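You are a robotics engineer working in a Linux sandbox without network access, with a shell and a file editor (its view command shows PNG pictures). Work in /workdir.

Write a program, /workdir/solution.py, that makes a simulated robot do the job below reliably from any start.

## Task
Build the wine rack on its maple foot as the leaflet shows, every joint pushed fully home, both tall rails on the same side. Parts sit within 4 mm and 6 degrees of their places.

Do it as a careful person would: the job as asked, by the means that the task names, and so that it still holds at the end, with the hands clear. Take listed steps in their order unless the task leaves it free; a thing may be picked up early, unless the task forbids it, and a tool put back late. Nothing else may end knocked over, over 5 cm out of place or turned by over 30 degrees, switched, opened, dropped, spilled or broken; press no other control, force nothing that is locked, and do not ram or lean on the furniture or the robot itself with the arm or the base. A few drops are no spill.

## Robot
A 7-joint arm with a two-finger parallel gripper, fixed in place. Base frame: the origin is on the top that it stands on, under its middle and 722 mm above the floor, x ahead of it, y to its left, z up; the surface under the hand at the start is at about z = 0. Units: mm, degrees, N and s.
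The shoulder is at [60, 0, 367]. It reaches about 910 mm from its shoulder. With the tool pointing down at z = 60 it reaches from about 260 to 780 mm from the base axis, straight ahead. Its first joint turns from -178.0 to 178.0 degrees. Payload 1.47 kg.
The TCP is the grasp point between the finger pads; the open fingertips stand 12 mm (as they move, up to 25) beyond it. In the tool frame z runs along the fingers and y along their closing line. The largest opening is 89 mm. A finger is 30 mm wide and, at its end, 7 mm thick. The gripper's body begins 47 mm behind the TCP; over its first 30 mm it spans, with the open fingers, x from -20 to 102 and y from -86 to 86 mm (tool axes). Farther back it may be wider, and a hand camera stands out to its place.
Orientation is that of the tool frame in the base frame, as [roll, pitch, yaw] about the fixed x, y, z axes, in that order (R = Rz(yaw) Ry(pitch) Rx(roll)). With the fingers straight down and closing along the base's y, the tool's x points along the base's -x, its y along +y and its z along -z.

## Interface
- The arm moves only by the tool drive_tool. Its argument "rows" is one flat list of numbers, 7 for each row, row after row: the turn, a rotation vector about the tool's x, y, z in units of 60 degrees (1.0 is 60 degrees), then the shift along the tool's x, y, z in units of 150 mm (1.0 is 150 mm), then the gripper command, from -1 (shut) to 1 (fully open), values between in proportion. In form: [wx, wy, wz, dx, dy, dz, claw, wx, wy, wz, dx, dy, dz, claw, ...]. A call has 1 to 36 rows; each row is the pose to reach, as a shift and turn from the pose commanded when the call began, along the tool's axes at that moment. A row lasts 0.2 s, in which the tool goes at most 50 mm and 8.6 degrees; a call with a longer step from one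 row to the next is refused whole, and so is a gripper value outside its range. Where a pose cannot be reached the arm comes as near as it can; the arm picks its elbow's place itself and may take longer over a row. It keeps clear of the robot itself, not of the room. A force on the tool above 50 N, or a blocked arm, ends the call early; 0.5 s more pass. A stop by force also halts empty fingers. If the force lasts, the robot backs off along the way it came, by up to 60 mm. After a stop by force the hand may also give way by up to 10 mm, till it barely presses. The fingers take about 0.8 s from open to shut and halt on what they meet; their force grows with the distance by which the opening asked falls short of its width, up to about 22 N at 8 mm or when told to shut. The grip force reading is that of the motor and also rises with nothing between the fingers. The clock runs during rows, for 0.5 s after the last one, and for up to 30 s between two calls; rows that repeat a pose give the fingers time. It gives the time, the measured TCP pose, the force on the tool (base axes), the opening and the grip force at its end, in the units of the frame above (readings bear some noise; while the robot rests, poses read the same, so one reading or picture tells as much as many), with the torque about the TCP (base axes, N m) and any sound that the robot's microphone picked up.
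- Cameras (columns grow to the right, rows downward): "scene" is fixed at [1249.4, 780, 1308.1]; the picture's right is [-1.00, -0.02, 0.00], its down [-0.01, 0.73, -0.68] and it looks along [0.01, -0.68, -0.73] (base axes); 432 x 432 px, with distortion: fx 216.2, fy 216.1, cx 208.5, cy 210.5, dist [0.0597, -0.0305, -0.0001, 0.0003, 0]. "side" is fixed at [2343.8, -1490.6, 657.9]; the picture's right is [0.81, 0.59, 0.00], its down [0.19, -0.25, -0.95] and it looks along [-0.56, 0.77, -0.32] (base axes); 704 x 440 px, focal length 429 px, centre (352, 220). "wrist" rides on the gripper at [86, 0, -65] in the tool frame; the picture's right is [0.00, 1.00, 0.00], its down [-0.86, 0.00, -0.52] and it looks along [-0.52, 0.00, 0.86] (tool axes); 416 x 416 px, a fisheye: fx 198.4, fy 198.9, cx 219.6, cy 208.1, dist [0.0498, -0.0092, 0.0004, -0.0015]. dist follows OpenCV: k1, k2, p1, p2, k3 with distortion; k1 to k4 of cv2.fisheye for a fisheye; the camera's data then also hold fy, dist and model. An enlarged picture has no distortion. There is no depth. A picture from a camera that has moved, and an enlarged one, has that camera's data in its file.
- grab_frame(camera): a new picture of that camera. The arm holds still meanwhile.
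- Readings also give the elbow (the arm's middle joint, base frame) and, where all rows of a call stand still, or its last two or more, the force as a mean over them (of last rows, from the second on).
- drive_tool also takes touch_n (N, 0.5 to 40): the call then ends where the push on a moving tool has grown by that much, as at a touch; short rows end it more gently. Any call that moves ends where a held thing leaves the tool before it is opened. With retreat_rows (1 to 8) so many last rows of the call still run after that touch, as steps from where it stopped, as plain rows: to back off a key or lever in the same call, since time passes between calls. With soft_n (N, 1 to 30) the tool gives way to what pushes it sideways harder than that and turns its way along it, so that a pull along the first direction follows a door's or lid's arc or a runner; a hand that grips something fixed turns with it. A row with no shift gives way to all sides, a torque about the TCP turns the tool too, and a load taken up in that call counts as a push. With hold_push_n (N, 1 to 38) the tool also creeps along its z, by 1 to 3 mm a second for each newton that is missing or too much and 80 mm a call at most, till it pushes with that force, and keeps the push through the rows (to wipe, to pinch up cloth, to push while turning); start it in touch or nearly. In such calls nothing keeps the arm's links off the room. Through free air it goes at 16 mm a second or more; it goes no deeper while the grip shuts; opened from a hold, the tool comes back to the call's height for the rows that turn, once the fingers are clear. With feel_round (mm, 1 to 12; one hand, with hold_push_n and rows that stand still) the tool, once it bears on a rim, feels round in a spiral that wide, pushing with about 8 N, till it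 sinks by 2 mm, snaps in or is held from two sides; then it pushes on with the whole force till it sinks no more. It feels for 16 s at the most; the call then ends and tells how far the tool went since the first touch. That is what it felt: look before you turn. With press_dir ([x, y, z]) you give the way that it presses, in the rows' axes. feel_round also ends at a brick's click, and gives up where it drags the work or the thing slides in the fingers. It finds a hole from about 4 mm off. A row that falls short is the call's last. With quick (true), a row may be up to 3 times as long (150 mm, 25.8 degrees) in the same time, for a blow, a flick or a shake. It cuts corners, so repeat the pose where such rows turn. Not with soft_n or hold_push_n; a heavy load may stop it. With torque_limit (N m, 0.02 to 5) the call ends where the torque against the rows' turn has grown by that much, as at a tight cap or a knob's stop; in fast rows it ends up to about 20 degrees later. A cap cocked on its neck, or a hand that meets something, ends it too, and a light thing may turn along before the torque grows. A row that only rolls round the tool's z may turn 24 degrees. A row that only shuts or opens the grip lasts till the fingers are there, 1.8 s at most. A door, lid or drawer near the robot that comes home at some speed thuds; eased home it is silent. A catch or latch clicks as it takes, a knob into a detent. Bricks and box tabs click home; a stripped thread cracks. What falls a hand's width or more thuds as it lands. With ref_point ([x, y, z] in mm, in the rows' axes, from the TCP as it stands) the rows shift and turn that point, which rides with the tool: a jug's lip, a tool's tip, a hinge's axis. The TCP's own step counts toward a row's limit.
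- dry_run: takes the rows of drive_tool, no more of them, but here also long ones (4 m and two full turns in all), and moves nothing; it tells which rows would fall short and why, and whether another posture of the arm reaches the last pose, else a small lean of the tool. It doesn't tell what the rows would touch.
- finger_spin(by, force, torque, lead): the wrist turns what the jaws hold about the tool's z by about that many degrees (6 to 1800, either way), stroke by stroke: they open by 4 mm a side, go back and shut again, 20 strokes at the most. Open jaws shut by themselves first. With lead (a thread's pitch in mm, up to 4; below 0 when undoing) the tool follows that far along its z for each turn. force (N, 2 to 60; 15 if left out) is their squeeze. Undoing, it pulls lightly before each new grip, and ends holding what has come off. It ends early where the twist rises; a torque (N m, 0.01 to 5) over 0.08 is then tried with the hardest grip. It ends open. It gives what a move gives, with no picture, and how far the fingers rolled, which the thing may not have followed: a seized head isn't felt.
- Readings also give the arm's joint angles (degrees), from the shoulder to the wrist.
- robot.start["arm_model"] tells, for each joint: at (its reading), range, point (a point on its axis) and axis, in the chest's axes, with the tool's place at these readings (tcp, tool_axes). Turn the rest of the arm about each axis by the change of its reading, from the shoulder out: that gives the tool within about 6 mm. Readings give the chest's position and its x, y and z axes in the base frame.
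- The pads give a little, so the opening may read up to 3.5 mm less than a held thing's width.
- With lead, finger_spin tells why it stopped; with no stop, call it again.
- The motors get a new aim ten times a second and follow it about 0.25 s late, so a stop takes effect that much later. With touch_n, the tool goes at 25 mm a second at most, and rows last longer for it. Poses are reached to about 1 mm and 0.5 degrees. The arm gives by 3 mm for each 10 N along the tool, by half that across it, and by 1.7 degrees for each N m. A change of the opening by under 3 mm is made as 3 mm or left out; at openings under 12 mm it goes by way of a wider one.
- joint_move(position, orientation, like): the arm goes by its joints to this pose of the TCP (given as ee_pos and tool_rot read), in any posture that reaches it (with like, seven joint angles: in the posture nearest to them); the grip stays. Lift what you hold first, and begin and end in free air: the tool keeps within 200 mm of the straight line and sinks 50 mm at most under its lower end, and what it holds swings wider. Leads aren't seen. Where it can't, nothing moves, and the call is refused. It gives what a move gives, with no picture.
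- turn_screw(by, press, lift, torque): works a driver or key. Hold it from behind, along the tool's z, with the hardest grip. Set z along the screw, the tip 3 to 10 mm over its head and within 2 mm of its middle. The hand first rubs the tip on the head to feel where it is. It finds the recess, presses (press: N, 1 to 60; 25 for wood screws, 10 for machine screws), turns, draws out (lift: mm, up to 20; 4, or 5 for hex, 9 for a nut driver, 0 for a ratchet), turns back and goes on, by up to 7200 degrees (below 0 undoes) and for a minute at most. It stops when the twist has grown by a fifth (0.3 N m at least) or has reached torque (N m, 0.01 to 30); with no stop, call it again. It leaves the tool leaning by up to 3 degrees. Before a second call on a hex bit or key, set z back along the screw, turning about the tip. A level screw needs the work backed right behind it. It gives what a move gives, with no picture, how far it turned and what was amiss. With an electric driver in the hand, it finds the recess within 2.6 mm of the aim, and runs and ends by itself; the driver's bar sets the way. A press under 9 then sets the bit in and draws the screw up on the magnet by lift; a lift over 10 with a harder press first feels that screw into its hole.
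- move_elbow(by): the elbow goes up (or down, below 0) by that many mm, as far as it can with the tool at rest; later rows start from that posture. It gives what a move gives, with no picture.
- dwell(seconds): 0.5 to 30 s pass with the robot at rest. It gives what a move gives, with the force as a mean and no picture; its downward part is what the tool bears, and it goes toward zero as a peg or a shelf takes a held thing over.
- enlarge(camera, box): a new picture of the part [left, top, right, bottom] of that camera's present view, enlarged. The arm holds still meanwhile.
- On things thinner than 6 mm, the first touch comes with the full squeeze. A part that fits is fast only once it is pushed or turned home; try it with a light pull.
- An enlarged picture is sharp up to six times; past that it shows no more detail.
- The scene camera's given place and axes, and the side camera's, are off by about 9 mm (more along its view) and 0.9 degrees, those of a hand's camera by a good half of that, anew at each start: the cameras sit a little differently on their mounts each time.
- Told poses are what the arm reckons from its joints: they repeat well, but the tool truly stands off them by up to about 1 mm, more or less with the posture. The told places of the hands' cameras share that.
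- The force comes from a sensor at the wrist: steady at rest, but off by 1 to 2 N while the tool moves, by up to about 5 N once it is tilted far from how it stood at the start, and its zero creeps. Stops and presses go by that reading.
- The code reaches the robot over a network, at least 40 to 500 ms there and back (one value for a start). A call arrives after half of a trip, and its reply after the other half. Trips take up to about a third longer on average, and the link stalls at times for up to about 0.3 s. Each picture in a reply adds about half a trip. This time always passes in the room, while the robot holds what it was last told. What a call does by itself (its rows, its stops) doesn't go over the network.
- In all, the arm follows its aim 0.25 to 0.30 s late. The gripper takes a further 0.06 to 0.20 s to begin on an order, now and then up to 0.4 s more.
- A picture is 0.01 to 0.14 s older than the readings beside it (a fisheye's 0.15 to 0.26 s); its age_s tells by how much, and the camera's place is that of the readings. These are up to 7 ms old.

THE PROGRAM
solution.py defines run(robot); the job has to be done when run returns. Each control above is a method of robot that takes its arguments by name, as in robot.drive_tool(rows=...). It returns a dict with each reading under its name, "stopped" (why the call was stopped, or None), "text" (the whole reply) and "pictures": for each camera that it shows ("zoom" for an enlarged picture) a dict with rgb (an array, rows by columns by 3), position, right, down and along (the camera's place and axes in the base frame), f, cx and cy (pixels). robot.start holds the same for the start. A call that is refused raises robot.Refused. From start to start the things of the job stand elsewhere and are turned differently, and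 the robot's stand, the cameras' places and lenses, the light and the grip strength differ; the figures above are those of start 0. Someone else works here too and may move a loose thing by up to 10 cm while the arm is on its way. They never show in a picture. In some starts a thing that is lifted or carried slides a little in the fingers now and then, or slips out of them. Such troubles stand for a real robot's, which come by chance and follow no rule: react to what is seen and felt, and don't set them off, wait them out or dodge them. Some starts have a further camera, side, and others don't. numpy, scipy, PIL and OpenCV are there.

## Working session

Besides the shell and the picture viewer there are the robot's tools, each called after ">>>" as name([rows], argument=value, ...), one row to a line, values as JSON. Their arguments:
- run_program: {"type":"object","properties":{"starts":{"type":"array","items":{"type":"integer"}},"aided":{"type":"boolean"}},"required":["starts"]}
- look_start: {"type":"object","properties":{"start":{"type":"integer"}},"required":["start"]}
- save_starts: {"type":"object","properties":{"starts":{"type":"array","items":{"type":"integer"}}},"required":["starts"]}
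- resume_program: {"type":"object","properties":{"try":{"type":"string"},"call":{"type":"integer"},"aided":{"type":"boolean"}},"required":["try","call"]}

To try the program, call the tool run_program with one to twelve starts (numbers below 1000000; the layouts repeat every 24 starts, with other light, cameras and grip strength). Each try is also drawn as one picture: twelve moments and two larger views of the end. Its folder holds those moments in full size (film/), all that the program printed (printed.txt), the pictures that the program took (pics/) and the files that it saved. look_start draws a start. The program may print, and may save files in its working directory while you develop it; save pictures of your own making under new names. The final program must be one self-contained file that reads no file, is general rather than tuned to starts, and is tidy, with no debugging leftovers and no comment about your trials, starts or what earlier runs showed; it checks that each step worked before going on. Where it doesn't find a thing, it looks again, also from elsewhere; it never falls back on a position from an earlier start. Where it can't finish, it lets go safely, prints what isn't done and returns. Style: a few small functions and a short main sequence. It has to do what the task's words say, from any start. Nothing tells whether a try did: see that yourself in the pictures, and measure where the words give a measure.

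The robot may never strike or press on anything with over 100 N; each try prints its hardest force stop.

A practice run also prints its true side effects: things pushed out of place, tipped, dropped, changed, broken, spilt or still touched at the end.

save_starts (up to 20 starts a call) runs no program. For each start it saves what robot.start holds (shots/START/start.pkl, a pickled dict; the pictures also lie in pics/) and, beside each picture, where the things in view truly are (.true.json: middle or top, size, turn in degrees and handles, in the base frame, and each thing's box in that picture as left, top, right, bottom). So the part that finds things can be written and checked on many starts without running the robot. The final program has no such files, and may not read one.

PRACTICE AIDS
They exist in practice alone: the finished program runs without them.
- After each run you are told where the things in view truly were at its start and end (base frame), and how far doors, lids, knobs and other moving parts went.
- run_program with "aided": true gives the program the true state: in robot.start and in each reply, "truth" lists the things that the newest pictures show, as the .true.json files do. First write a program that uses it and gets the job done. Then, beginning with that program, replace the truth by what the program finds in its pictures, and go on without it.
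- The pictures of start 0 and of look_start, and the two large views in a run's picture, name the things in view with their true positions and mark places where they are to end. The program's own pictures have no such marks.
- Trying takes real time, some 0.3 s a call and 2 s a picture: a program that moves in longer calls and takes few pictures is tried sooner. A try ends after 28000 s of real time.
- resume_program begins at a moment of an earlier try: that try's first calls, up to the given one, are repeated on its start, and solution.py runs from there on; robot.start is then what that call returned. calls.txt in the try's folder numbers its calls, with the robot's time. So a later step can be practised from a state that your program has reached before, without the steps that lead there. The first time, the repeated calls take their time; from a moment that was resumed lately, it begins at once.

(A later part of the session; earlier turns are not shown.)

```bash
cd /workdir && sed -n 1,620p solution.py
```

```text
"""Builds the wine rack: lower rails, posts, runners, upper rails, finials. Units: mm, degrees, N."""
from collections import namedtuple
from copy import copy
from functools import lru_cache
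from itertools import accumulate, compress, islice, permutations, product

import cv2
import numpy as np
from scipy.ndimage import gaussian_filter, map_coordinates
from scipy.optimize import least_squares
from scipy.sparse.csgraph import dijkstra
from scipy.spatial.transform import Rotation

X, Y, Z = np.eye(3)
inverse = np.linalg.inv
length = np.linalg.norm


class Trouble(Exception):
    """A step did not go as it should."""


# ---------------------------------------------------------------- geometry

def frame(at=(0, 0, 0), yaw=0.0, pitch=0.0, roll=0.0):
    """A 4 x 4 pose from a place and angles."""
    pose = np.eye(4)
    pose[:3, :3] = Rotation.from_euler("xyz", [roll, pitch, yaw], degrees=True).as_matrix()
    pose[:3, 3] = at
    return pose


def angles_of(pose):
    """Roll, pitch and yaw."""
    return Rotation.from_matrix(pose[:3, :3]).as_euler("xyz", degrees=True)


def nudge(step):
    """A pose from a shift and a rotation vector."""
    pose = np.eye(4)
    pose[:3, :3] = cv2.Rodrigues(np.radians(np.asarray(step[3:], float)))[0]
    pose[:3, 3] = step[:3]
    return pose


def between(a, b):
    """The shift and rotation vector that lead from pose a to pose b, in a's axes."""
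    relative = inverse(a) @ b
    return np.r_[relative[:3, 3], Rotation.from_matrix(relative[:3, :3]).as_rotvec(degrees=True)]


def apply(pose, points):
    return np.asarray(points, float) @ pose[:3, :3].T + pose[:3, 3]


def shifted(pose, by):
    pose = pose.copy()
    pose[:3, 3] += by
    return pose


def raised(pose, by):
    return shifted(pose, Z * by)


def backed(tool, by):
    return tool @ frame(-Z * by)


def unit(v):
    return v / np.maximum(length(v, axis=-1, keepdims=True), 1e-9)


def heading(v):
    return np.degrees(np.arctan2(v[1], v[0]))


def wrap(angle):
    return (angle + 180) % 360 - 180


def downward(at, yaw, pitch=0.0):
    """A tool pose with the camera's side towards yaw; pitch swings the fingers to that side."""
    return frame(at, yaw, roll=180) @ frame(pitch=pitch)


def box(x, y, z):
    """A box from its spans, as the pose of its middle and its half sizes."""
    spans = np.array([x, y, z], float)
    return frame(spans.mean(1)), np.ptp(spans, axis=1) / 2


def around(at, half):
    return frame(at), np.full(3, float(half))


def moved_boxes(pose, boxes):
    return [(pose @ middle, half) for middle, half in boxes]


def skin(boxes, gap):
    """Points spread over the faces of boxes."""
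    points = []
    for middle, half in boxes:
        grid = np.stack(np.meshgrid(*[np.linspace(-h, h, int(2 * h / gap) + 2) for h in half]), -1).reshape(-1, 3)
        points.append(apply(middle, grid[np.isclose(np.abs(grid), half).any(1)]))
    return np.concatenate(points)


def nearby(boxes, points, reach):
    """The boxes that come within a reach of the span of the points."""
    if not boxes or not len(points):
        return []
    middles, halves = (np.array(column) for column in zip(*boxes))
    centres, spans = middles[:, :3, 3], np.einsum("nij,nj->ni", np.abs(middles[:, :3, :3]), halves) + reach
    return list(compress(boxes, (np.maximum(points.min(0) - centres, centres - points.max(0)) < spans).all(1)))


def distances(points, boxes, most):
    """How far each point is from the boxes, up to a most that is of interest."""
    squares = np.full(len(points), most ** 2)
    for middle, half in nearby(boxes, points, most):
        gaps = np.maximum(np.abs((points - middle[:3, 3]) @ middle[:3, :3]) - half, 0)
        squares = np.minimum(squares, np.einsum("ij,ij->i", gaps, gaps))
    return np.sqrt(squares)


def clear(points, boxes, margin):
    return distances(points, boxes, margin + 0.1).min() >= margin


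def hidden(eye, points, boxes):
    """Which of the points have a box between them and the eye."""
    behind, sights = np.zeros(len(points), bool), (points - eye).T
    for middle, half in nearby(boxes, np.vstack([eye, points]), 0):
        origin, rates = (eye - middle[:3, 3]) @ middle[:3, :3], 1 / (middle[:3, :3].T @ sights + 1e-9)
        through, either_side = -origin[:, None] * rates, half[:, None] * np.abs(rates)
        behind |= np.maximum((through - either_side).max(0), 0) < np.minimum((through + either_side).min(0), 0.995)
    return behind


# ---------------------------------------------------------------- the robot

PAD_HALF = 15
SWINGS = (0, -28, 28, -42, 42)  # how the elbow may be tilted aside, the best first
STAND = [box((-110, 110), (-100, 100), (0, 68)), box((-130, 138), (-133, 218), (68, 101)),
         box((-10, 130), (-70, 70), (101, 430))]
MAST, MAST_ROOM = (-95, 185), 112  # the pole on the robot's stand, and how far the elbow has to keep from it
RECESS = 215  # how far behind the shelf's edge the elbow would meet the wall
PALM = [box((-22, 22), (-52, 52), (-60, -45)), box((-38, 38), (-52, 52), (-150, -60)),
        box((-58, -32), (-22, 22), (-122, -80)), box((-45, 45), (-45, 45), (-290, -150))]
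CAMERA_MOUNT = [box((72, 108), (-15, 15), (-100, -55)), box((38, 90), (-15, 15), (-135, -95))]


def fingertip(width):
    """How far the fingers stand beyond the TCP at an opening."""
    return 24.5 - 12.5 * (width / 89) ** 2.7


@lru_cache(maxsize=None)
def finger_boxes(width):
    tip, boxes = fingertip(width), []
    for half, thick, z in ((PAD_HALF, 7, (tip - 10, tip)), (16, 13, (tip - 38, tip - 10)),
                           (14, 28, (tip - 55, tip - 38)), (14, 47, (-90, tip - 55))):
        boxes += [box((-half, half), (side * width / 2, side * (width / 2 + thick)), z) for side in (-1, 1)]
    return boxes


@lru_cache(maxsize=None)
def finger_skin(width):
    return skin(finger_boxes(width), 8)


BODY_SKIN = skin(PALM + CAMERA_MOUNT, 14)


class Arm:
    """Kinematics. Postures keep the elbow ahead of the shoulder or low, away from what is behind the robot."""

    def __init__(self, start):
        model = start["arm_model"]
        chest, tool = np.eye(4), np.eye(4)
        chest[:3, :3], chest[:3, 3] = np.transpose(start["chest axes"]), start["chest position"]
        tool[:3, :3], tool[:3, 3] = Rotation.from_matrix(np.transpose(model["tool_axes"])).as_matrix(), model["tcp"]
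        self.zero, self.tool = np.array(model["at"]), chest @ tool
        self.points, self.axes = apply(chest, model["point"]), unit(np.array(model["axis"]) @ chest[:3, :3].T)
        self.twists = np.zeros((7, 4, 4))
        self.twists[:, :3, :3] = np.cross(np.eye(3), self.axes[:, None])
        self.twists[:, :3, 3] = np.cross(self.points, self.axes)
        self.low, self.high = np.array(model["range"]).T + [[12], [-12]]
        self.low[[1, 2, 3, 5]], self.high[2] = (-12, -120, 30, -45), 120  # no elbow far back or stretched out
        self.shoulder, self.shelf = self.points[1], frame([0, 0, 700])

    def chain(self, joints):
        """Each joint's point and axis, and the tool's pose."""
        angles = np.radians(joints - self.zero)[:, None, None]
        links = np.eye(4) + np.sin(angles) * self.twists + (1 - np.cos(angles)) * self.twists @ self.twists
        poses = np.array(list(accumulate(links, np.matmul)))
        points, axes = (np.einsum("nij,nj->ni", poses[:, :3, :3], v) for v in (self.points, self.axes))
        return points + poses[:, :3, 3], axes, poses[-1] @ self.tool

    def solve(self, pose, swing):
        """Joint angles that come nearest to a pose with the elbow's axis tilted by swing, and whether they reach it."""
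        bearing = heading(apply(pose, [0, 0, -230]) - self.shoulder)
        twist, third = np.clip(wrap(bearing - heading(pose[:3, 1]) - 90), -150, 150), 80 * np.sign(swing)
        joints = np.array([bearing - third, 25, third, 110, 0, 60, twist])
        for _ in range(20):
            points, axes, tool = self.chain(joints)
            miss = np.r_[pose[:3, 3] - tool[:3, 3], 200 * cv2.Rodrigues(pose[:3, :3] @ tool[:3, :3].T)[0].ravel()]
            slopes = np.radians(np.c_[np.cross(axes, tool[:3, 3] - points), 200 * axes])
            tilting = np.cross(axes, axes[3])[:, 2] * (np.arange(7) < 3) if swing else np.eye(7)[2]
            tilt = np.degrees(axes[3, 2]) if swing else joints[2]
            rows = np.vstack([slopes.T, 0.03 * tilting, 0.005 * np.eye(7)[4], 0.02 * np.eye(7)])
            step = np.linalg.solve(rows.T @ rows, rows[:8].T @ np.r_[miss, 0.03 * (swing - tilt), -0.005 * joints[4]])
            last, joints = joints, np.clip(joints + step * min(1, 25 / np.abs(step).max()), self.low, self.high)
            if np.abs(joints - last).max() < 0.2:
                break
        return joints, length(miss) < 1

    def posture(self, pose, swing=0):
        """Joint angles for a pose that leave the elbow room, or None."""
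        joints, reached = self.solve(pose, swing)
        return joints if reached and self.elbow_room(joints) > (70 if swing else 55) else None

    def hops(self, start, end):
        """Postures on the way to an end, so close that moving the joints or the tool evenly comes to the same."""
        halfway, span = (start + end) / 2, np.abs(end - start).max()
        first, middle, last = (self.chain(joints)[2] for joints in (start, halfway, end))
        roll, pitch, yaw = angles_of(first) + wrap(angles_of(last) - angles_of(first)) / 2
        gap = between(middle, frame((first + last)[:3, 3] / 2, yaw, pitch, roll))
        if span < 15 or (span < 120 and length(gap[:3]) < 14 and length(gap[3:]) < 4):
            return [end]
        return self.hops(start, halfway) + self.hops(halfway, end)

    def swing_of(self, joints):
        tilt = np.degrees(self.chain(joints)[1][3, 2])
        return min(SWINGS, key=lambda swing: abs(swing - tilt))

    def elbow_room(self, joints):
        """How far the elbow and the bent root of the forearm are from the shelf and from the wall under it."""
        points, axes, _ = self.chain(joints)
        if length(points[3, :2] - MAST) < MAST_ROOM:
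            return 0
        root = points[4] + axes[4] * ((points[3] - points[4]) @ axes[4] + 40)
        corners = [points[3] + 45 * axes[3], points[3] - 90 * axes[3], root + 20 * axes[4] - 85 * axes[3], root]
        ahead, _, above = apply(inverse(self.shelf), corners).T
        return min(np.hypot(np.maximum(ahead, 0), np.minimum(above, 0)).min(), ahead.min() + RECESS)


class Hand:
    """The robot's controls in terms of absolute poses; aim is the pose that was commanded last."""

    def __init__(self, robot):
        self.robot, self.state, self.arm = robot, robot.start, Arm(robot.start)
        self.aim, self.claw = self.pose, 1.0

    @property
    def pose(self):
        roll, pitch, yaw = self.state["tool_rot"]
        return frame(self.state["ee_pos"], yaw, pitch, roll)

    @property
    def joints(self):
        return np.array(self.state["joint angles"])

    @property
    def width(self):
        return self.state["grip_width"]

    @property
    def force(self):
        return np.array(self.state["ft_force"])

    def drive(self, poses, **options):
        """One row for each pose. Tells whether the call was stopped."""
        steps = [between(self.aim, pose) for pose in poses]
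        rows = [float(v) for step in steps for v in (*step[3:] / 60, *step[:3] / 150, self.claw)]
        self.state = self.robot.drive_tool(rows=rows, **options)
        self.aim = self.pose if self.state["stopped"] else poses[-1]
        return bool(self.state["stopped"])

    def move(self, *goals, pace=30.0, rest=0, **options):
        """Straight lines through the goals. Tells whether the tool was stopped on the way."""
        poses = [self.aim]
        for goal in goals:
            start, step = poses[-1], between(poses[-1], goal)
            count = int(np.ceil(max(length(step[:3]) / pace, length(step[3:]) / 6, 1)))
            poses += [start @ nudge(step * i / count) for i in range(1, count + 1)]
        poses = poses[1:] + [poses[-1]] * rest
        return any(self.drive(poses[i:i + 36], **options) for i in range(0, len(poses), 36))

    def rest(self):
        self.state = self.robot.dwell(seconds=0.5)

    def grip(self, width):
        self.claw = float(np.clip(width / 44.4 - 1, -1, 1))
        self.drive([self.aim] * 5)

    def hop(self, joints, pose, gently):
        """Gentle moves are made by rows, but only where the elbow has room to stray and the wrist is well bent."""
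        arm, ends = self.arm, (self.joints, joints)
        if gently and all(arm.elbow_room(end) > 90 and not arm.swing_of(end) and end[5] > 20 for end in ends):
            self.move(pose, pace=18)
        else:
            self.state = self.robot.joint_move(position=pose[:3, 3].tolist(), orientation=angles_of(pose).tolist(),
                                               like=joints.tolist())
            self.aim = self.pose if self.state["stopped"] else pose
        if self.state["stopped"]:
            raise Trouble(f"the arm was stopped on its way: {self.state['stopped']}")

    def swing(self, end, goal=None, gently=False):
        """Goes to a posture, in which goal is the tool's exact pose. Tells whether it got there without straying."""
        for joints in self.arm.hops(self.joints, end):
            last = joints is end and goal is not None
            try:
                self.hop(joints, goal if last else self.arm.chain(joints)[2], gently)
            except self.robot.Refused:
                return False
            if not last and np.abs(self.joints - joints).max() > 20:
                return False
        return True


# ---------------------------------------------------------------- the parts
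# A part's origin is the middle of its underside, x runs along it and z is up.
# An edge is a set of rows: point, tangent, and the normals of the two faces that meet there.

def spaced(a, b, gap=3.0):
    count = max(1, round(length(b - a) / gap))
    return a + np.outer((np.arange(count) + 0.5) / count, b - a)


def edge_rows(points, tangent, face, other):
    return np.stack(np.broadcast_arrays(points, tangent, face, other), 1)


def moved_edges(pose, edges):
    turned = edges @ pose[:3, :3].T
    turned[:, 0] += pose[:3, 3]
    return turned


def slab_edges(profile, thickness):
    """The edges of a board that is cut to a profile in x and z."""
    corners = np.array([[x, 0, z] for x, z in profile], float)
    runs = unit(np.diff(corners, axis=0))
    faces, half, rows = np.cross(runs, Y), Y * thickness / 2, []
    for i, (run, face) in enumerate(zip(runs, faces)):
        rows += [edge_rows(spaced(corners[i], corners[i + 1]) + side * half, run, face, side * Y) for side in (-1, 1)]
        if i and faces[i - 1] @ run < -0.5:
            rows.append(edge_rows(spaced(corners[i] - 0.8 * half, corners[i] + 0.8 * half, 1.5), Y, faces[i - 1], face))
    return np.concatenate(rows)


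def radials(gap):
    angles = np.radians(np.arange(0, 360, gap))
    return np.c_[np.cos(angles), np.sin(angles), 0 * angles]


def rim_edges(centre, radius, face, wall):
    """A level circle between a flat face and a round wall, whose normal is given as outward and upward."""
    out = radials(7.5 if radius > 8 else 15)
    return edge_rows(centre + radius * out, np.cross(Z, out), face, out * wall[0] + Z * wall[1])


def lathe_surface(*profiles):
    """Points and normals, ring by ring, of a part that is turned to profiles of radius and height."""
    rings = []
    for corners in map(np.array, profiles):
        for a, b in zip(corners, corners[1:]):
            inward, up = unit(b - a)
            rings += [[radius * radials(6) + z * Z, up * radials(6) - inward * Z] for radius, z in spaced(a, b)]
    return np.swapaxes(rings, 0, 1)


def mirrored(corners):
    return [(-x, z) for x, z in corners[::-1]]


def rail_edges(height, half, depth):
    radius = (half ** 2 + depth ** 2) / (2 * depth)
    angles = np.linspace(-1, 1, 13) * np.arcsin(half / radius)
    top = [(x + radius * np.sin(a), height - depth + radius * (1 - np.cos(a)))
           for x, a in product((-84.6, 0, 84.6), angles)]
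    end = [(144.7, height), (152.7, height - 8.5), (152.7, 0), (144, 0), (144, 13), (116, 13), (116, 0), (0, 0)]
    return slab_edges(mirrored(end) + top + end, 12)


def bar_edges():
    end = [(53.5, 26), (53.5, 13), (66.5, 13), (66.5, 26), (110, 26), (110, 0), (0, 0)]
    holes = [rim_edges([x, 0, 13 + 13 * up], 5.5, up * Z, (0, up)) for x, up in product((-93, 93), (-1, 1))]
    return np.concatenate([slab_edges(mirrored(end) + end, 24), *holes])


class Shape:
    """Boxes to keep clear of, and what to see a part by: its hue, its edges and, if it is turned, its round surface."""

    def __init__(self, name, boxes, hue=None, edges=None, surface=None):
        self.name, self.boxes, self.hue, self.edges, self.surface = name, boxes, hue, edges, surface
        self.skin, self.turned = skin(boxes, 8), surface is not None
        self.height, self.radius = self.skin[:, 2].max(), self.skin[:, 1].max()
        self.centre = Z * self.height / 2

    @property
    def top_edges(self):
        return self.edges[self.edges[:, 0, 2] > self.height - 0.2]

    def outline(self, eye, up):
        """Points, tangents and outward directions of the edges and contours that the eye sees, in the part's frame.
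        The lower edges of a board are left out, as they lie among its shadows."""
        facing = np.einsum("nij,nj->ni", self.edges[:, 2:], unit(eye - self.edges[:, 0]))
        out = unit(self.edges[:, 2:].sum(1))
        grazing = (facing.min(1) >= 0.02) & (facing.min(1) <= 0.1)
        seen = (facing.max(1) > 0.12) & ~grazing & (self.turned | (out @ up > -0.3))
        rows = [np.stack([self.edges[seen, 0], self.edges[seen, 1], out[seen]])]
        if self.turned:
            front = np.pad((self.surface[1] * (eye - self.surface[0])).sum(2) > 0, ((1, 1), (0, 0)), "edge")
            within = front[2:] & front[:-2] & (np.roll(front, 1, 1) & np.roll(front, -1, 1))[1:-1]
            points, normals = self.surface[:, front[1:-1] & ~within]
            rows.append([points, unit(np.cross(normals, eye - points)), normals])
        return np.concatenate(rows, 1)


# A hue is the least and the most of green over red and of blue over red, where the board counts as grey.
RED, WALNUT, MAPLE = ((0, 0), (0.63, 0.7)), ((0.5, 0), (0.87, 0.9)), ((0.92, 0.79), (1, 0.93))
RAIL_X, POST_X, BAR_Y, STOREY = 60, 93, 130, 121
TALL = Shape("tall rail", [box((-153, 153), (-6, 6), (0, 66.6))], WALNUT, rail_edges(66.6, 16, 14.6))
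LOW = Shape("low rail", [box((-153, 153), (-6, 6), (0, 47))], WALNUT, rail_edges(47, 31.7, 13.7))
RUNNER = Shape("runner", [box((-110, 110), (-12, 12), (0, 26))], MAPLE, bar_edges())
BAR = Shape("bar of the foot", RUNNER.boxes, MAPLE, RUNNER.top_edges)
SPINE = box((-25, 25), (-118, 118), (0, 14))
FOOT = Shape("foot", [box((-110, 110), (y - 12, y + 12), (0, 26)) for y in (-BAR_Y, BAR_Y)] + [SPINE],
             MAPLE, np.concatenate([moved_edges(frame(y * Y), BAR.edges) for y in (-BAR_Y, BAR_Y)]))
POST = Shape("post", [box((-11.3, 11.3), (-11.3, 11.3), (16, 111)), box((-5, 5), (-5, 5), (0, 150))], WALNUT,
             np.concatenate([rim_edges(16 * Z, 9.9, -Z, (1, 0)), rim_edges(111 * Z, 9.9, Z, (1, 0)),
                             rim_edges(150 * Z, 3.2, Z, (0.83, 0.55))]),
             lathe_surface([(9.8, 16), (11.3, 63.5), (9.8, 111)], [(4.9, 122), (4.9, 146)]))
FINIAL = Shape("finial", [box((-12, 12), (-12, 12), (0, 30))], RED,
               np.concatenate([rim_edges(0 * Z, 12, -Z, (1, 0)), rim_edges(0 * Z, 5.4, -Z, (0, -1))]),
               lathe_surface([(12, 0)] + [(12 * np.cos(a), 14 + 16 * np.sin(a)) for a in np.radians(range(0, 90, 8))]))


class Part:
    def __init__(self, shape, pose):
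        self.shape, self.pose, self.fitted = shape, pose, False

    @property
    def boxes(self):
        return moved_boxes(self.pose, self.shape.boxes)

    @property
    def skin(self):
        return apply(self.pose, self.shape.skin)

    @property
    def middle(self):
        return apply(self.pose, self.shape.centre)

    @property
    def upright(self):
        return self.pose[2, 2] > 0.9


def boxes_of(parts):
    return [b for part in parts for b in part.boxes]


# ---------------------------------------------------------------- seeing

CELL, VOXEL, SWELL = 2.5, 5, 0.25

# support is the share of a part's edge points that are in place, evidence is how many more of them are than are not
Fit = namedtuple("Fit", "pose support evidence")


class View:
    """A picture with its lens, the camera's pose, and the boxes that block its sight."""

    def __init__(self, picture, camera, blockers):
        self.image = cv2.GaussianBlur(picture["rgb"].astype(np.float32), (0, 0), 0.7)
        self.camera, self.blockers = camera, blockers
        self.focal = np.array([picture["f"], picture.get("fy", picture["f"])])
        self.centre = np.array([picture["cx"], picture["cy"]]) - 0.5
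        self.fisheye = list(picture["dist"]) if picture.get("model") == "fisheye" else None

    def project(self, points, camera=None):
        camera = self.camera if camera is None else camera
        local = (points - camera[:3, 3]) @ camera[:3, :3]
        if self.fisheye is None:
            scale = 1 / np.maximum(local[..., 2], 1e-3)
        else:
            radius = np.maximum(np.hypot(local[..., 0], local[..., 1]), 1e-6)
            angle = np.minimum(np.arctan2(radius, local[..., 2]), 1.6)
            scale = angle * np.polyval([*self.fisheye[::-1], 1], angle ** 2) / radius
        return local[..., :2] * scale[..., None] * self.focal + self.centre

    def shows(self, points, others=()):
        eye, pixels = self.camera[:3, 3], self.project(points)
        seen = ((pixels > 3) & (pixels < np.array(self.image.shape[1::-1]) - 4)).all(-1)
        seen &= unit(points - eye) @ self.camera[:3, 2] > 0.48
        seen[seen] = ~hidden(eye, points[seen], [*self.blockers, *others])
        return seen

    def covers(self, grid):
        """What it shows of a grid, judged at every third point."""
        coarse = self.shows(grid[1::3, 1::3]).astype(np.uint8)
        return cv2.resize(coarse, grid.shape[1::-1], interpolation=cv2.INTER_NEAREST)

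    def sample(self, pixels):
        grid = pixels.astype(np.float32)
        return cv2.remap(self.image, grid[..., 0], grid[..., 1], cv2.INTER_LINEAR)


def told_pose(picture):
    pose = frame(picture["position"])
    pose[:3, :3] = Rotation.from_matrix(np.transpose([picture["right"], picture["down"], picture["along"]])).as_matrix()
    return pose


class Eye:
    """The hand's camera; mount is how it truly sits, relative to its told place on the tool."""

    def __init__(self, hand):
        self.hand, self.mount, self.fixtures = hand, np.eye(4), []
        picture = hand.robot.start["pictures"]["wrist"]
        self.place = inverse(hand.pose) @ told_pose(picture)
        self.lens = self.view(picture)

    def view(self, picture):
        tool, blockers = self.hand.pose, finger_boxes(round(self.hand.width)) + PALM[:2]
        return View(picture, tool @ self.place @ self.mount, moved_boxes(tool, blockers) + self.fixtures)

    def wide(self):
        self.hand.rest()
        return self.view(self.hand.robot.grab_frame(camera="wrist")["pictures"]["wrist"])

    def close(self, points):
        """An enlarged picture round the points."""
        pixels = self.lens.project(np.asarray(points), self.hand.pose @ self.place @ self.mount).clip(0, 416)
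        low, high = pixels.min(0), pixels.max(0)
        half = np.clip((high - low).max() / 2 + 8, 35, 130)
        centre = np.clip((low + high) / 2, half, 416 - half)
        window = [int(v) for v in (*(centre - half), *(centre + half))]
        return self.view(self.hand.robot.enlarge(camera="wrist", box=window)["pictures"]["zoom"])


def match_edges(view, points, tangents, reach):
    """For each model point the best edge across it: pixel, normal, pixels per mm, and whether there is one."""
    pixels = view.project(points)
    along = unit(view.project(points + 0.1 * tangents) - pixels)
    normal = along[:, ::-1] * [1, -1]
    across = unit(np.cross(tangents, points - view.camera[:3, 3]))
    scale = length(view.project(points + across) - pixels, axis=1)
    window = np.maximum(reach * scale, 2.0)[:, None]
    offsets = np.arange(-np.ceil(window.max()) - 2, np.ceil(window.max()) + 2.1, 0.5)
    line = pixels[:, None] + offsets[:, None] * normal[:, None]
    colours = sum(view.sample(line + k * along[:, None]) for k in (-2, -1, 0, 1, 2)) / 5
    slope = length(colours[:, 4:] - colours[:, :-4], axis=2) / 2 / np.sqrt((colours[:, 2:-2].mean(2) + 20) / 120)
    offsets = offsets[2:-2]
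    peak = (slope[:, 1:-1] >= slope[:, :-2]) & (slope[:, 1:-1] > slope[:, 2:])
    nearness = np.clip(1 - 0.7 * (offsets[1:-1] / window) ** 2, 0, 1) * (np.abs(offsets[1:-1]) <= window)
    merit = peak * np.sqrt(slope[:, 1:-1]) * nearness
    rows, best = np.arange(len(points)), merit.argmax(1) + 1
    left, top, right = (slope[rows, best + k] for k in (-1, 0, 1))
    offset = offsets[best] + 0.25 * (left - right) / np.minimum(left - 2 * top + right, -1e-6)
    found = (merit.max(1) > 0) & (top > 2.5)
    return pixels + np.where(found, offset, 0)[:, None] * normal, normal, scale, found


def refine(shape, pose, views, slack, reaches=(5, 3, 2, 1, 1), others=(), pivot=0 * Z):
    """Fits a part to the edges in the views. slack is how far each coordinate of its pose is in doubt, turning about
    pivot; a seventh unknown is how much stouter it looks. Gives a Fit."""
    prior, step = np.array([*slack, SWELL], float), np.zeros(7)
    free, centred, back = np.flatnonzero(prior), pose @ frame(pivot), frame(-np.asarray(pivot))

    def misses(trial):
        part = centred @ nudge(trial[:6]) @ back
        return np.concatenate([((view.project(apply(part, points + trial[6] * out)) - pixels) * normal).sum(1) / size
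                               for view, points, out, pixels, normal, size, _ in matches])

    for reach in reaches:
        matches = []
        for view in views:
            outline = shape.outline(apply(inverse(pose), view.camera[:3, 3]), pose[2, :3])
            points, tangents, out = outline[:, view.shows(apply(pose, outline[0]), others)]
            if len(points) > 3:
                found = match_edges(view, apply(pose, points + step[6] * out), tangents @ pose[:3, :3].T, reach)
                matches.append((view, points, out, *found))
        if not matches:
            return Fit(pose, 0.0, -np.inf)
        scale, found = (np.concatenate([match[k] for match in matches]) for k in (5, 6))
        spread, miss = np.maximum(0.3 * reach, 0.6 / scale), misses(step)
        slopes = np.transpose([(misses(step + 0.01 * np.eye(7)[k]) - miss) / 0.01 for k in free])
        for _ in range(4):
            weight = found / (1 + (miss / spread) ** 2) ** 2 / spread ** 2 / 4
            change = np.linalg.solve(slopes.T * weight @ slopes + np.diag(prior[free] ** -2),
                                     -slopes.T @ (weight * miss) - step[free] * prior[free] ** -2)
            step[free] += change
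            miss = miss + slopes @ change
        pose = centred @ nudge(step[:6]) @ back
    good = found & (np.abs(miss) < np.maximum(0.6, 1.2 / scale))
    return Fit(pose, float(good.sum() / (len(good) + 3)), 2 * good.sum() - len(good))


def level_grid(area, height, border=0):
    """Points at one height over an area, which is a box, and over a border of so many cells round it."""
    middle, half = area
    x, y = np.meshgrid(*(CELL * np.arange(-n, n + 1) for n in (half[:2] / CELL).astype(int) + border))
    return apply(middle, np.dstack([x, y, np.full_like(x, height - middle[2, 3])]))


def edge_field(view, grid):
    """The directions of the edges in a view, laid onto a level grid as doubled angles, and what it shows of it."""
    image, seen = cv2.GaussianBlur(view.sample(view.project(grid)), (0, 0), 0.6), view.covers(grid)
    gx, gy = (cv2.Sobel(image, cv2.CV_32F, k, 1 - k) / 8 for k in (1, 0))
    xx, yy, xy = (gx * gx).sum(2), (gy * gy).sum(2), (gx * gy).sum(2)
    field = np.dstack([xx - yy, 2 * xy]) / (xx + yy + 0.6 * (image.mean(2) + 20))[..., None]
    return cv2.GaussianBlur(field * seen[..., None], (0, 0), 0.7), seen
```

```bash
cd /workdir && sed -n 620,1130p solution.py
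```

```text
def peaks(score, count, apart):
    """Rows and columns of the highest scores."""
    score, found = score.astype(np.float32), []
    for _ in range(count):
        found.append(np.unravel_index(score.argmax(), score.shape))
        cv2.circle(score, (int(found[-1][1]), int(found[-1][0])), apart, -1, -1)
    return found


def by_edges(shape, views, area, base, count):
    """Upright poses on a level base at which the shape's top edges fit the views best, with their scores."""
    edges, yaws = shape.top_edges, np.arange(0, 180, 2.0)
    pad = int(length(edges[:, 0, :2], axis=1).max() / CELL) + 2
    grid = level_grid(area, base + shape.height, pad)
    fields, seen = zip(*(edge_field(view, grid) for view in views))
    field, scores = (sum(fields) / np.maximum(sum(seen), 1)[..., None]).astype(np.float32), []
    for yaw in yaws:
        turned = moved_edges(frame(yaw=yaw), edges)
        cells = np.round(turned[:, 0, :2] / CELL).astype(int) + pad
        angle = 2 * np.arctan2(turned[:, 1, 1], turned[:, 1, 0])
        stencil = np.zeros((2 * pad + 1, 2 * pad + 1, 2), np.float32)
        np.add.at(stencil, (cells[:, 1], cells[:, 0]), -np.c_[np.cos(angle), np.sin(angle)] / len(edges))
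        scores.append(cv2.matchTemplate(field, stencil, cv2.TM_CCORR))
    score, yaw = np.max(scores, 0), yaws[np.argmax(scores, 0)] + heading(area[0][:3, 0])
    return [(frame([*grid[row + pad, column + pad, :2], base], yaw[row, column]), float(score[row, column]))
            for row, column in peaks(score, count, 3)]


def by_colour(shape, volume, count):
    """Middles and angles (roll, pitch, yaw) at which a shape best fills a volume, found by a swarm of guesses."""
    core = skin([(middle, half - 4) for middle, half in shape.boxes], 14) - shape.centre
    spread = [0, 90, 180] if shape.turned else [90, 30, 180]
    volume, random = volume.copy(), np.random.default_rng(0)

    def cells(states, points):
        turned = Rotation.from_euler("xyz", states[:, 3:], degrees=True).as_matrix() @ points.T
        return np.moveaxis(turned + states[:, :3, None], 1, 0) / VOXEL

    def scores(states):
        return map_coordinates(smooth, cells(states, core), order=1).mean(1)
    for _ in range(count):
        smooth = gaussian_filter(volume, 0.7)
        seeds = np.argwhere(smooth > 0.25) * VOXEL
        if not len(seeds):
            return
        states = np.c_[random.choice(seeds, 2000), random.uniform(-1, 1, (2000, 3)) * spread]
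        score = scores(states)
        for size in np.geomspace(10, 1, 30):
            trials = states + random.normal(size=states.shape) * size * [1, 1, 1, 2 * (not shape.turned), 0.7, 0.7]
            states, score = np.r_[states, trials], np.r_[score, scores(trials)]
            best = np.argsort(-score)[:int(150 * size)]
            states, score = states[best], score[best]
        taken = np.round(cells(states[:1], np.r_[core, shape.skin - shape.centre])[:, 0]).astype(int)
        for step in product((-1, 0, 1), repeat=3):
            volume.flat[np.ravel_multi_index(taken + np.c_[list(step)], volume.shape, "clip")] = 0
        if score[0] > 0.1:
            yield states[0, :3], states[0, 3:]
# ---------------------------------------------------------------- the bench, and getting about over it

BOARD_TOP = 12
BOARD = box((-130, 190), (-400, 400), (-BOARD_TOP, 0))  # these are in the frame of the foot
SHELF_EDGE, INLAND = (-335, 0, 688), (50, 270, np.inf)
WALL = [box((-900, -590), (-1500, 1500), (0, 1500)), box((-590, SHELF_EDGE[0]), (-1500, 1500), (SHELF_EDGE[2], 1500))]
HOLDERS = [box((-97, 157), (351, 385), (0, 18))] + [box((x - 11, x + 11), (y - 15, y + 15), (0, 10))
                                                    for x, y in product((-50, 110), (-195, -251, -307, -363))]
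SHEET, SHEET_LEAN = (420, 297), -27
BEHIND_BOARD = moved_boxes(frame([-162, 0, -BOARD_TOP], pitch=SHEET_LEAN),  # where the leaflet may lean
                           [box((-250, 0), (-360, 130), (0, 300)), box((-250, -45), (130, 250), (0, 320))])
UNSEEN = Shape("unseen things", [box((-130, 190), (-400, 400), (0, 165))])
TABLE = box((-1500, 1500), (-1500, 1500), (-50, 0))


def leaning(arm, pose, angle):
    """A tool pose with the fingers swung towards the robot."""
    return nudge([*pose[:3, 3], *angle * unit(np.cross(Z, pose[:3, 3] - arm.shoulder))]) @ shifted(pose, -pose[:3, 3])


def detours(arm, pose):
    """Poses above and round a pose."""
    yield backed(pose, 60)
    for i, (x, y, z, lean) in enumerate(np.random.default_rng(0).uniform([-1, -1, 0, -1], 1, (70, 4))):
        yield shifted(leaning(arm, pose, 25 * lean), (60 + 3 * i) * np.array([x, y, 1.2 * z]))


class Bench:
    """The robot, and what it knows of the things in front of it."""

    def __init__(self, robot):
        self.hand = Hand(robot)
        self.eye = Eye(self.hand)
        self.foot, self.site, self.parts, self.leaflet = None, None, [], []
        self.held, self.hold, self.in_hand, self.sag, self.swings = None, None, None, 0, SWINGS
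        self.steps, self.parked, self.setbacks = [], [], 0

    def set_site(self, foot):
        self.foot, self.site = Part(FOOT, foot), foot
        self.foot.fitted = True
        self.parts = [self.foot, Part(UNSEEN, foot)]
        self.eye.fixtures, self.leaflet = moved_boxes(foot, [BOARD] + HOLDERS), moved_boxes(foot, BEHIND_BOARD)
        self.hand.arm.shelf = foot @ frame(SHELF_EDGE)

    def floor(self, at):
        """The height of the board or the table at places."""
        return BOARD_TOP * (np.abs(apply(inverse(self.site @ BOARD[0]), at)) < BOARD[1])[..., :2].all(-1)

    def inward(self, at):
        """The shifts that bring places in from the table's edges, to where a thing that falls stays on it."""
        local = apply(inverse(self.site), at)
        return (np.minimum(local, INLAND) - local) @ self.site[:3, :3].T

    def others(self, *skipped):
        return boxes_of(part for part in self.parts if part not in (self.held, *skipped) and part.shape is not UNSEEN)

    def obstacles(self, *skipped):
        fixtures = STAND + [TABLE] + moved_boxes(self.site, WALL) + self.eye.fixtures + self.leaflet
        return fixtures + boxes_of(part for part in self.parts if part not in (self.held, *skipped))

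    @property
    def rack(self):
        return [part for part in self.parts if part.fitted]

    def open_slots(self):
        """The empty slots of the leaflet's first step that is not done."""
        return next(filter(None, ([slot for slot in step if not slot.part] for step in self.steps)), [])

    def loose(self, *shapes):
        return [part for part in self.parts if part.shape in shapes and not part.fitted]

    def bulk(self, width):
        """Points on the hand and its load; sag is how much lower than thought the load may hang."""
        load = [apply(self.in_hand, self.held.shape.skin - sag * Z) for sag in {0, self.sag} if self.held]
        return np.concatenate([BODY_SKIN, finger_skin(round(width)), *load])

    def leg_is_clear(self, start, end, ends, width):
        """Whether the hand and its load stay clear on a move by the joints, more widely away from the route's ends."""
        points, obstacles, span, arm = self.bulk(width), self.obstacles(), np.abs(end - start), self.hand.arm
        elbow_margin = min(40, arm.elbow_room(self.hand.joints) - 3)
        for share in np.linspace(1, 0, int(span.max() / 3) + 3, endpoint=False) if span.any() else [1]:
            joints = start + share * (end - start)
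            tool = arm.chain(joints)[2]
            margin = min(22, 2 + 0.15 * length(ends - tool[:3, 3], axis=1).min())
            if not clear(apply(tool, points), obstacles, margin) or arm.elbow_room(joints) < elbow_margin:
                return False
        return True

    def route(self, start, end, width):
        """Postures that lead from one posture to another: straight there, or the shortest clear way through detours."""
        arm, stops = self.hand.arm, [start, end]
        ends = np.array([arm.chain(joints)[2][:3, 3] for joints in stops])

        @lru_cache(maxsize=None)
        def passable(a, b):
            return self.leg_is_clear(stops[a], stops[b], ends, width)
        if not passable(1, 1):
            return None
        if passable(0, 1):
            return [end]
        for origin in (start, end):
            for pose, swing in product(detours(arm, arm.chain(origin)[2]), {0, arm.swing_of(origin)}):
                if (joints := arm.posture(pose, swing)) is not None and self.leg_is_clear(joints, joints, ends, width):
                    stops.append(joints)
        places = np.array([[*arm.chain(joints)[2][:3, 3], *3 * joints] for joints in stops])
        costs = length(places[:, None] - places, axis=2) + 150
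        if self.held:
            costs += 5 * length(self.inward(places[:, :3]), axis=1)
        for _ in range(600):
            before, path = dijkstra(costs, indices=0, return_predecessors=True)[1], [1]
            while path[0] > 0:
                path.insert(0, before[path[0]])
            if path[0] < 0:
                break
            blocked = next((leg for leg in zip(path, path[1:]) if not passable(*leg)), None)
            if not blocked:
                return [stops[i] for i in path[1:]]
            costs[blocked] = np.inf
        return None

    def go(self, goal, swing=0):
        """Goes to a goal if there is a clear way, and tells whether it did. Where the arm strays, it plans anew."""
        hand, end, rolls = self.hand, self.hand.arm.posture(goal, swing), self.held and self.held.shape.turned
        for gently in (rolls, rolls, False, False):
            if end is None or not (stops := self.route(hand.joints, end, hand.width)):
                break
            if all(hand.swing(joints, goal if joints is end else None, gently) for joints in stops):
                return True
        return False

    def travel(self, *goals, swings=SWINGS):
        """Goes to the first of the goals that there is a clear way to, with the elbow up if that can be done."""
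        if not any(self.go(goal, swing) for swing, goal in product(swings, goals)):
            raise Trouble("there is no clear way")

    def back_away(self):
        """Takes the hand out of a tight place by touch, the way that leaves it the most room."""
        hand, obstacles = self.hand, self.obstacles()
        points = apply(hand.pose, self.bulk(hand.width))

        def room(way):
            return sum(distances(points + far * way, obstacles, 20).sum() for far in (10, 25, 40, 60))
        if not clear(points, obstacles, 2):
            way = max([Z, -hand.pose[:3, 2], *unit(radials(45) + Z)], key=room)
            hand.move(shifted(hand.aim, 60 * way), touch_n=8)

    def pass_by(self, pose):
        """Takes the load to a pose, or a little above it, if there is ample room. Tells whether it did."""
        hand, points, vias = self.hand, self.bulk(self.hand.width), []
        for up, angle in product((0, 20, 40), (0, 10, 20, 30)):
            via = raised(leaning(hand.arm, pose, angle), up)
            if clear(apply(via, points), self.obstacles(), 18) and (joints := hand.arm.posture(via)) is not None:
                if self.leg_is_clear(hand.joints, joints, np.array([hand.aim[:3, 3], via[:3, 3]]), hand.width):
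                    return self.go(via)
                vias.append(via)
        return any(map(self.go, vias[:1]))

    def carry(self, goal, swing):
        """Brings the load to a goal. One that can roll keeps over the board, off the rack and the table's edge."""
        along = self.site[:3, 1]
        far = np.clip((self.hand.aim - goal)[:3, 3] @ along, -320, 320)
        for share in np.linspace(1, 0, round(abs(far) / 160), endpoint=False) if self.held.shape.turned else ():
            via = shifted(goal, share * far * along)
            if (np.abs(apply(inverse(self.foot.pose), via[:3, 3])[:2]) > (RAIL_X + 10, BAR_Y + 30)).any():
                self.pass_by(via)
        there, self.sag = self.sag and self.go(goal, swing), 0
        if not there:
            self.travel(goal, swings=[swing])

    def viewpoints(self, target):
        """Tool poses that point the camera at a target, those with a free view first; other ones after each setback."""
        bearing, camera, poses = heading(target - self.hand.arm.shoulder), self.eye.place[:3, 3], []
        for pitch, turn in product((16, 0, -16, -32), np.roll([0, 45, -45, 90, -90], -(self.setbacks // 2))):
            pose = downward([0, 0, 0], bearing + turn, pitch)
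            poses.append(shifted(pose, target - apply(pose, camera + 340 * unit(np.array([-0.28, 0, 1])))))
        return sorted(poses, key=lambda pose: hidden(apply(pose, camera), target[None] + 30 * Z, self.others())[0])


def sight_foot(bench, view, area):
    """The foot as a view shows it, with its x away from the robot, and the support for the less certain of its bars."""
    def support(pose):
        return min(refine(BAR, pose @ frame(y * Y), [view], np.zeros(6), (1,)).support for y in (-BAR_Y, BAR_Y))
    matches = [match for lift in (-8, 0, 8) for match in by_edges(FOOT, [view], area, BOARD_TOP + lift, 3)]
    poses = [refine(FOOT, pose, [view], [8, 8, 8, 0.5, 0.5, 3]).pose for pose, score in matches if score > 0.3]
    pose = max(poses, key=support, default=area[0])
    return pose @ frame(yaw=180 * ((pose[:3, 3] - bench.hand.arm.shoulder) @ pose[:3, 0] < 0)), support(pose)


def find_foot(bench):
    """Looks round from where the hand is, moving only the wrist: it turns, and then also tilts to either side."""
    hand, first = bench.hand, bench.hand.joints
    for tilt, spin in product((0, -25, 25), (0, 80, 160, 240)):
        if tilt or spin:
            hand.swing(first + [0, 0, 0, 0, tilt, 0, -np.sign(first[6]) * spin])
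        view = bench.eye.wide()
        pose, support = sight_foot(bench, view, around(view.camera[:3, 3], 480))
        if support > 0.8:
            return frame([*pose[:2, 3], BOARD_TOP], heading(pose[:3, 0]))
    raise Trouble("the foot is not to be seen")


def unfolding(bench, turns):
    """Postures that bring the elbow out from under the shelf, stand the upper arm up and line up the joints."""
    arm, now, front = bench.hand.arm, bench.hand.joints, heading(bench.site[:3, 0])
    points, axes, tool = arm.chain(now)
    idle = np.linalg.svd(np.c_[np.cross(axes, tool[:3, 3] - points), axes].T)[2][-1]

    def postures(swing, lift, turn):
        swung, bend = now + swing * idle, np.array([0, 0, 0, -1, 0, 1, 0])
        turned = np.r_[np.clip(swung[0] + turn, front - 165, 165), swung[1:]]
        return np.array([now, swung + lift * bend, turned + lift * bend, turned + 15 * bend,
                         [turned[0], 0, front - turned[0], 103, 0, 77, now[6]], [front, 12, 0, 103, 0, 65, 0]])

    def danger(joints):
        tool = arm.chain(joints)[2]
        rooms = (arm.elbow_room(joints), (inverse(arm.shelf) @ tool)[0, 3] / 2 + 20, tool[2, 3] - 235)
        return np.exp(-np.array(rooms) / 10).sum()

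    def cost(path):
        dangers = [danger(joints) for a, b in zip(path, path[1:]) for joints in np.linspace(a, b, 6)]
        return sum(dangers) + np.abs(path[2] - now).sum() / 3000
    return min((postures(*way) for way in product((0, 25, -25), (0, 6), turns)), key=cost)[1:]


def unfold(bench):
    hand = bench.hand
    for turns in ((0, 15, -15, 30, -30, 45, 60, 75), (0, 15, -15), (0,)):
        if all(np.abs(joints - hand.joints).max() < 1 or hand.swing(joints) for joints in unfolding(bench, turns)):
            return
    raise Trouble("the arm cannot unfold")


def calibrate(bench):
    """Finds how the camera sits on the hand, and the foot's exact place, from several views of the foot."""
    guess, eye, sightings = bench.foot.pose, bench.eye, []
    for turn, x, y in ((-80, 40, 0), (0, 0, -60), (80, 60, -20), (0, 60, 40)):
        yaw = heading(guess[:3, 3] - bench.hand.arm.shoulder) + turn
        bench.travel(*(downward(apply(guess, [x + out, y, 205]), yaw) for out in (0, 40, 80)))
        view = eye.wide()
        pose = sight_foot(bench, view, around(guess[:3, 3], 130))[0]
        views = [eye.close(apply(pose, [[-115, y, 26], [115, y, 26]])) for y in (-BAR_Y, BAR_Y)]
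        pose, support, _ = refine(FOOT, pose, views, [3, 3, 3, 1, 1, 1], (2, 1, 1))
        if support > 0.85:
            sightings.append((view.camera, inverse(view.camera) @ pose))
    if len(sightings) < 3:
        raise Trouble("the foot could not be measured")

    def foot(x):
        return guess @ frame([x[6], x[7], 0], x[8])

    def misfit(x):
        gaps = [between(foot(x), camera @ nudge(x[:6]) @ seen) * [1, 1, 1, 2, 2, 4] for camera, seen in sightings]
        return np.r_[np.ravel(gaps), x[:3] / 20, x[3:6] / 3]
    fit = least_squares(misfit, np.zeros(9))
    eye.mount = nudge(fit.x[:6])
    bench.set_site(foot(fit.x))


# ---------------------------------------------------------------- finding the loose parts

KIT = {TALL: 2, LOW: 2, RUNNER: 2, POST: 4, FINIAL: 4}
STATIONS = ((30, -280), (30, -100), (100, 100), (100, 280), (-60, 200), (60, 380), (-120, 330))
SEARCHED = box((-290, 260), (-490, 460), (-BOARD_TOP, 1 - BOARD_TOP))
VOXELS = (110, 190, 42)
POST_HOLES = [(x, 368, 2) for x in (-75, -5, 65, 135)]


def centred(shape, middle, roll=0, pitch=0, yaw=0):
    return frame(middle, yaw, pitch, roll) @ frame(-shape.centre)


def guesses(bench, shape, middle, angles=(0, 0, 0)):
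    """Poses about a middle that look much alike in the rough: as they are, and levelled on the ground."""
    roll, pitch, yaw = angles
    if shape is FINIAL:
        turns = [(0, 0, 0)] + [(0, 90, yaw) for yaw in range(0, 360, 30)]
    elif shape is POST:
        turns = [(0, pitch, yaw), (0, pitch + 180, yaw)]
    else:
        turns = [(roll, pitch, yaw) for roll in range(0, 360, 30)]
    grounds = set(bench.floor(skin([around(middle, 8)], 16)))
    for turn in np.array(turns):
        square = np.r_[90 * np.round(turn[:2] / 90), turn[2]]
        level = centred(shape, middle, *square)
        lowest = apply(level, shape.skin)[:, 2].min()
        if np.abs(turn - square).max() < 10:
            yield from (raised(level, ground - lowest) for ground in grounds if lowest - ground < 16)
        if shape is not FINIAL or lowest > max(grounds) + 8:
            yield from (centred(shape, middle - drop * Z, *turn) for drop in (0, 9))


def best_fit(shape, poses, views, others=(), play=1.5):
    """The best of several guesses at a resting part's pose, refined. play is the doubt in the height of a level one."""
    def slack(pose):
        upward = np.abs(pose[2, :3]) > 0.9995
        doubts = np.r_[np.where(upward, play, 4), np.where(upward, 15 if shape.turned else 2, play / 3)]
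        return (doubts if upward.any() else np.array([4, 4, 4, 8, 8, 4])) * [1, 1, 1, 1, 1, not shape.turned]
    for reaches in ((7, 5, 3), (2, 1, 1)):
        fits = sorted((refine(shape, pose, views, slack(pose), reaches, others, shape.centre) for pose in poses),
                      key=lambda fit: -fit.evidence)
        poses = [fit.pose for fit in fits[:5]]
    return fits[0]


def missing(bench, shape):
    return KIT[shape] - sum(part.shape is shape for part in bench.parts)


def settled(bench, shape, pose):
    """A pose in which a part is lifted a little if it seems sunk in the ground; its box does not tell that if it is
    round and lies."""
    sunk = bench.floor(pose[:3, 3]) - apply(pose, shape.skin)[:, 2].min()
    return raised(pose, np.clip(sunk, 0, 3) * (not shape.turned or pose[2, 2] > 0.99))


def admit(bench, sightings, least):
    """Adds the best supported sightings that do not lie inside a known part."""
    for shape, (pose, support, _) in sorted(sightings, key=lambda sighting: -sighting[1].support):
        core = apply(pose, np.outer([-0.5, -0.25, 0, 0.25, 0.5], X * shape.skin[:, 0].max()) + Z * shape.height * 0.7)
        if support > least and missing(bench, shape) and clear(core, bench.others(), 2):
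            bench.parts.append(Part(shape, settled(bench, shape, pose)))


def proud_poses(slot):
    """A seat, and poses in which a part stands proud of it; a rail may do so with either end, also beside its notch."""
    poses = [raised(slot.seat, proud) for proud in (0, 6, 12, 20, 30)]
    ends = [[0, 0, 0], [0, 0, 13], [0, 10, 13], [0, -10, 13]] if slot.shape in (TALL, LOW) else []
    for a, b in permutations(np.array(ends), 2):
        _, yaw, climb = np.degrees((b - a) / (2 * BAR_Y))
        poses.append(slot.seat @ frame((a + b) / 2, yaw, -climb))
    return poses


def expected_sightings(bench, views):
    """Fits of boards that stand on their edges, of posts in their holder, and of parts in their seats."""
    area = moved_boxes(bench.site, [SEARCHED])[0]
    places = [(shape, [pose]) for shape in (TALL, LOW, RUNNER) if missing(bench, shape)
              for base in (BOARD_TOP, 0) for pose, _ in by_edges(shape, views, area, base, 5)]
    places += [(POST, [bench.site @ frame(hole)]) for hole in POST_HOLES if missing(bench, POST)]
    places += [(slot.shape, proud_poses(slot)) for slot in bench.open_slots()]
    return [(shape, best_fit(shape, poses, views, bench.others(), 0.5)) for shape, poses in places]


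def colour_ratios(bench, views, grid):
    """Green over red and blue over red at the points of a grid in each view, relative to the board's grey."""
    board = level_grid(moved_boxes(bench.site, [BOARD])[0], BOARD_TOP + 1)[::4, ::4]
    samples = [view.sample(view.project(board))[view.shows(board, bench.others())] for view in views]
    grey = np.median(np.concatenate(samples), 0)
    for view in views:
        colours = (view.sample(view.project(grid.reshape(-1, *grid.shape[-2:]))).reshape(grid.shape) + 1) / grey
        yield colours[..., 1:] / colours[..., :1]


def colour_volume(bench, views, ratios, grid, hue):
    """How well the views agree, from 0 to 1, that something unknown of a hue is at the points of a grid.
    That hue tells nothing where a known thing of the same hue, or the room beyond the table, lies behind."""
    tinted = ((ratios > hue[0]) & (ratios < hue[1])).all(-1)
    likely, volume = tinted.sum(0) > 1, np.zeros(grid.shape[:-1])
    others = STAND + bench.leaflet + bench.others()
    alike = STAND + moved_boxes(bench.site, HOLDERS) + boxes_of(part for part in bench.parts if part.shape.hue is hue)
    points, votes, seen = grid[likely], np.zeros(likely.sum()), 1
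    for view, match in zip(views, tinted[:, likely]):
        eye, shown = view.camera[:3, 3], view.shows(points, others)
        beyond = 5 * points[shown] - 4 * eye
        telling = hidden(eye, beyond, moved_boxes(bench.site, [SEARCHED])) & ~hidden(eye, beyond, alike)
        votes[shown] += np.where(match[shown], telling, -2)
        seen = seen + shown
    volume[likely] = np.maximum(votes / seen, 0)
    return volume


def identify(bench, views):
    """Finds the loose parts anew in the views: first where they were or are expected, then by their colour."""
    known, bench.parts = bench.loose(*KIT), bench.rack
    sightings = [(part.shape, best_fit(part.shape, [part.pose], views, bench.others(), 0.5)) for part in known]
    sightings += expected_sightings(bench, views)
    admit(bench, sightings, 0.75)
    corner = bench.site @ SEARCHED[0] @ frame(-SEARCHED[1])
    grid = apply(corner, VOXEL * np.moveaxis(np.indices(VOXELS), 0, -1))
    ratios = np.array(list(colour_ratios(bench, views, grid)))
    for shape in KIT:
        if count := missing(bench, shape):
            for middle, angles in by_colour(shape, colour_volume(bench, views, ratios, grid, shape.hue), count + 2):
                poses = guesses(bench, shape, apply(corner, middle), angles + Z * heading(corner[:3, 0]))
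                sightings.append((shape, best_fit(shape, poses, views, bench.others())))
            admit(bench, sightings, 0.75)
    admit(bench, sightings, 0.6)


def locate_rack(bench, views):
    """Follows the rack if it has been pushed. All its parts have a say, as a runner looks like a bar of the foot."""
    foot = bench.foot.pose

    def fit(part, at, slack):
        move = at @ inverse(foot)
        others = moved_boxes(move, boxes_of(other for other in bench.rack if other is not part))
        return refine(part.shape, move @ part.pose, views, slack, others=others)
    starts = [foot] + [pose @ frame(yaw=180 * (pose[:3, 0] @ foot[:3, 0] < 0))
                       for pose, _ in by_edges(FOOT, views, around(foot[:3, 3], 110), BOARD_TOP, 5)]
    poses = [fit(bench.foot, pose, [3, 3, 0, 0, 0, 1]).pose for pose in starts]
    supports = [np.mean([fit(part, pose, [1, 1, 0, 0, 0, 0]).support for part in bench.rack]) for pose in poses]
    pose = poses[np.argmax(supports)]
    if max(supports) > 0.65 and length(between(foot, pose)) > 2:
        for part in bench.rack:
            part.pose = pose @ inverse(foot) @ part.pose


def locate_leaflet(bench, views):
    """Finds the leaflet as a leaning sheet that is white along the inside of its border and not along the outside."""
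    def border(out):
        corners = np.array([[0, y * (SHEET[0] / 2 + out), SHEET[1] / 2 + z * (SHEET[1] / 2 + out)]
                            for y, z in ((-1, -1), (1, -1), (1, 1), (-1, 1), (-1, -1))])
        return np.concatenate([spaced(a, b, 30) for a, b in zip(corners, corners[1:])])
    borders = [border(out) for out in (-20, -6, 6, 20)]
    signs = np.concatenate([np.full(len(points), sign) for points, sign in zip(borders, (1, 1, -1, -1))])
    poses = [bench.site @ frame([x, y, -BOARD_TOP], yaw, SHEET_LEAN)
             for x, y, yaw in product(range(-280, -130, 10), range(-200, 100, 10), range(-24, 25, 4))]
    grid = np.array([apply(pose, np.concatenate(borders)) for pose in poses])
    grid[..., 2] = np.maximum(grid[..., 2], 1)
    scores = sum((np.sign(ratios[..., 1] - 0.9) * view.shows(grid, STAND)) @ signs
                 for view, ratios in zip(views, colour_ratios(bench, views, grid)))
    if scores.max() > 1.2 * len(signs):
        half, height = SHEET[0] / 2 + 10, SHEET[1] + 10
        bench.leaflet = moved_boxes(poses[scores.argmax()], [box((-250, 10), (-half, half), (0, height))])


def survey(bench):
    """Looks over the board from several sides."""
    views = []
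    for x, y in STATIONS:
        bench.travel(*bench.viewpoints(apply(bench.site, [x, y, 0])))
        if bench.hand.claw < 1:
            bench.hand.grip(89)
        views.append(bench.eye.wide())
    locate_rack(bench, views)
    locate_leaflet(bench, views)
    identify(bench, views)


# ---------------------------------------------------------------- planning grips

BACKS, LIFT, LEAN, EASY_REACH = (55, 35), 26, 16, 680
ENTRY = {TALL: 22, LOW: 22, RUNNER: 40, POST: 16, FINIAL: 14}  # how far above its seat a part begins to engage
HOVER = {TALL: 85, LOW: 85, RUNNER: 65, POST: 40, FINIAL: 40}
RACK = box((-150, 150), (-175, 175), (0, 200))
FINISHED = Shape("rack", [box((-114, 114), (-146, 146), (0, 180)), box((-70, 70), (-157, 157), (0, 192))])

Hold = namedtuple("Hold", "tools grip width")  # tool poses that hold a part alike; the tool in its frame; its width
Access = namedtuple("Access", "tool opening back swing entry")  # how the hand gets to a part or to the part's goal


class Slot:
    """A place in the rack, given by points on the parts in other slots."""
```

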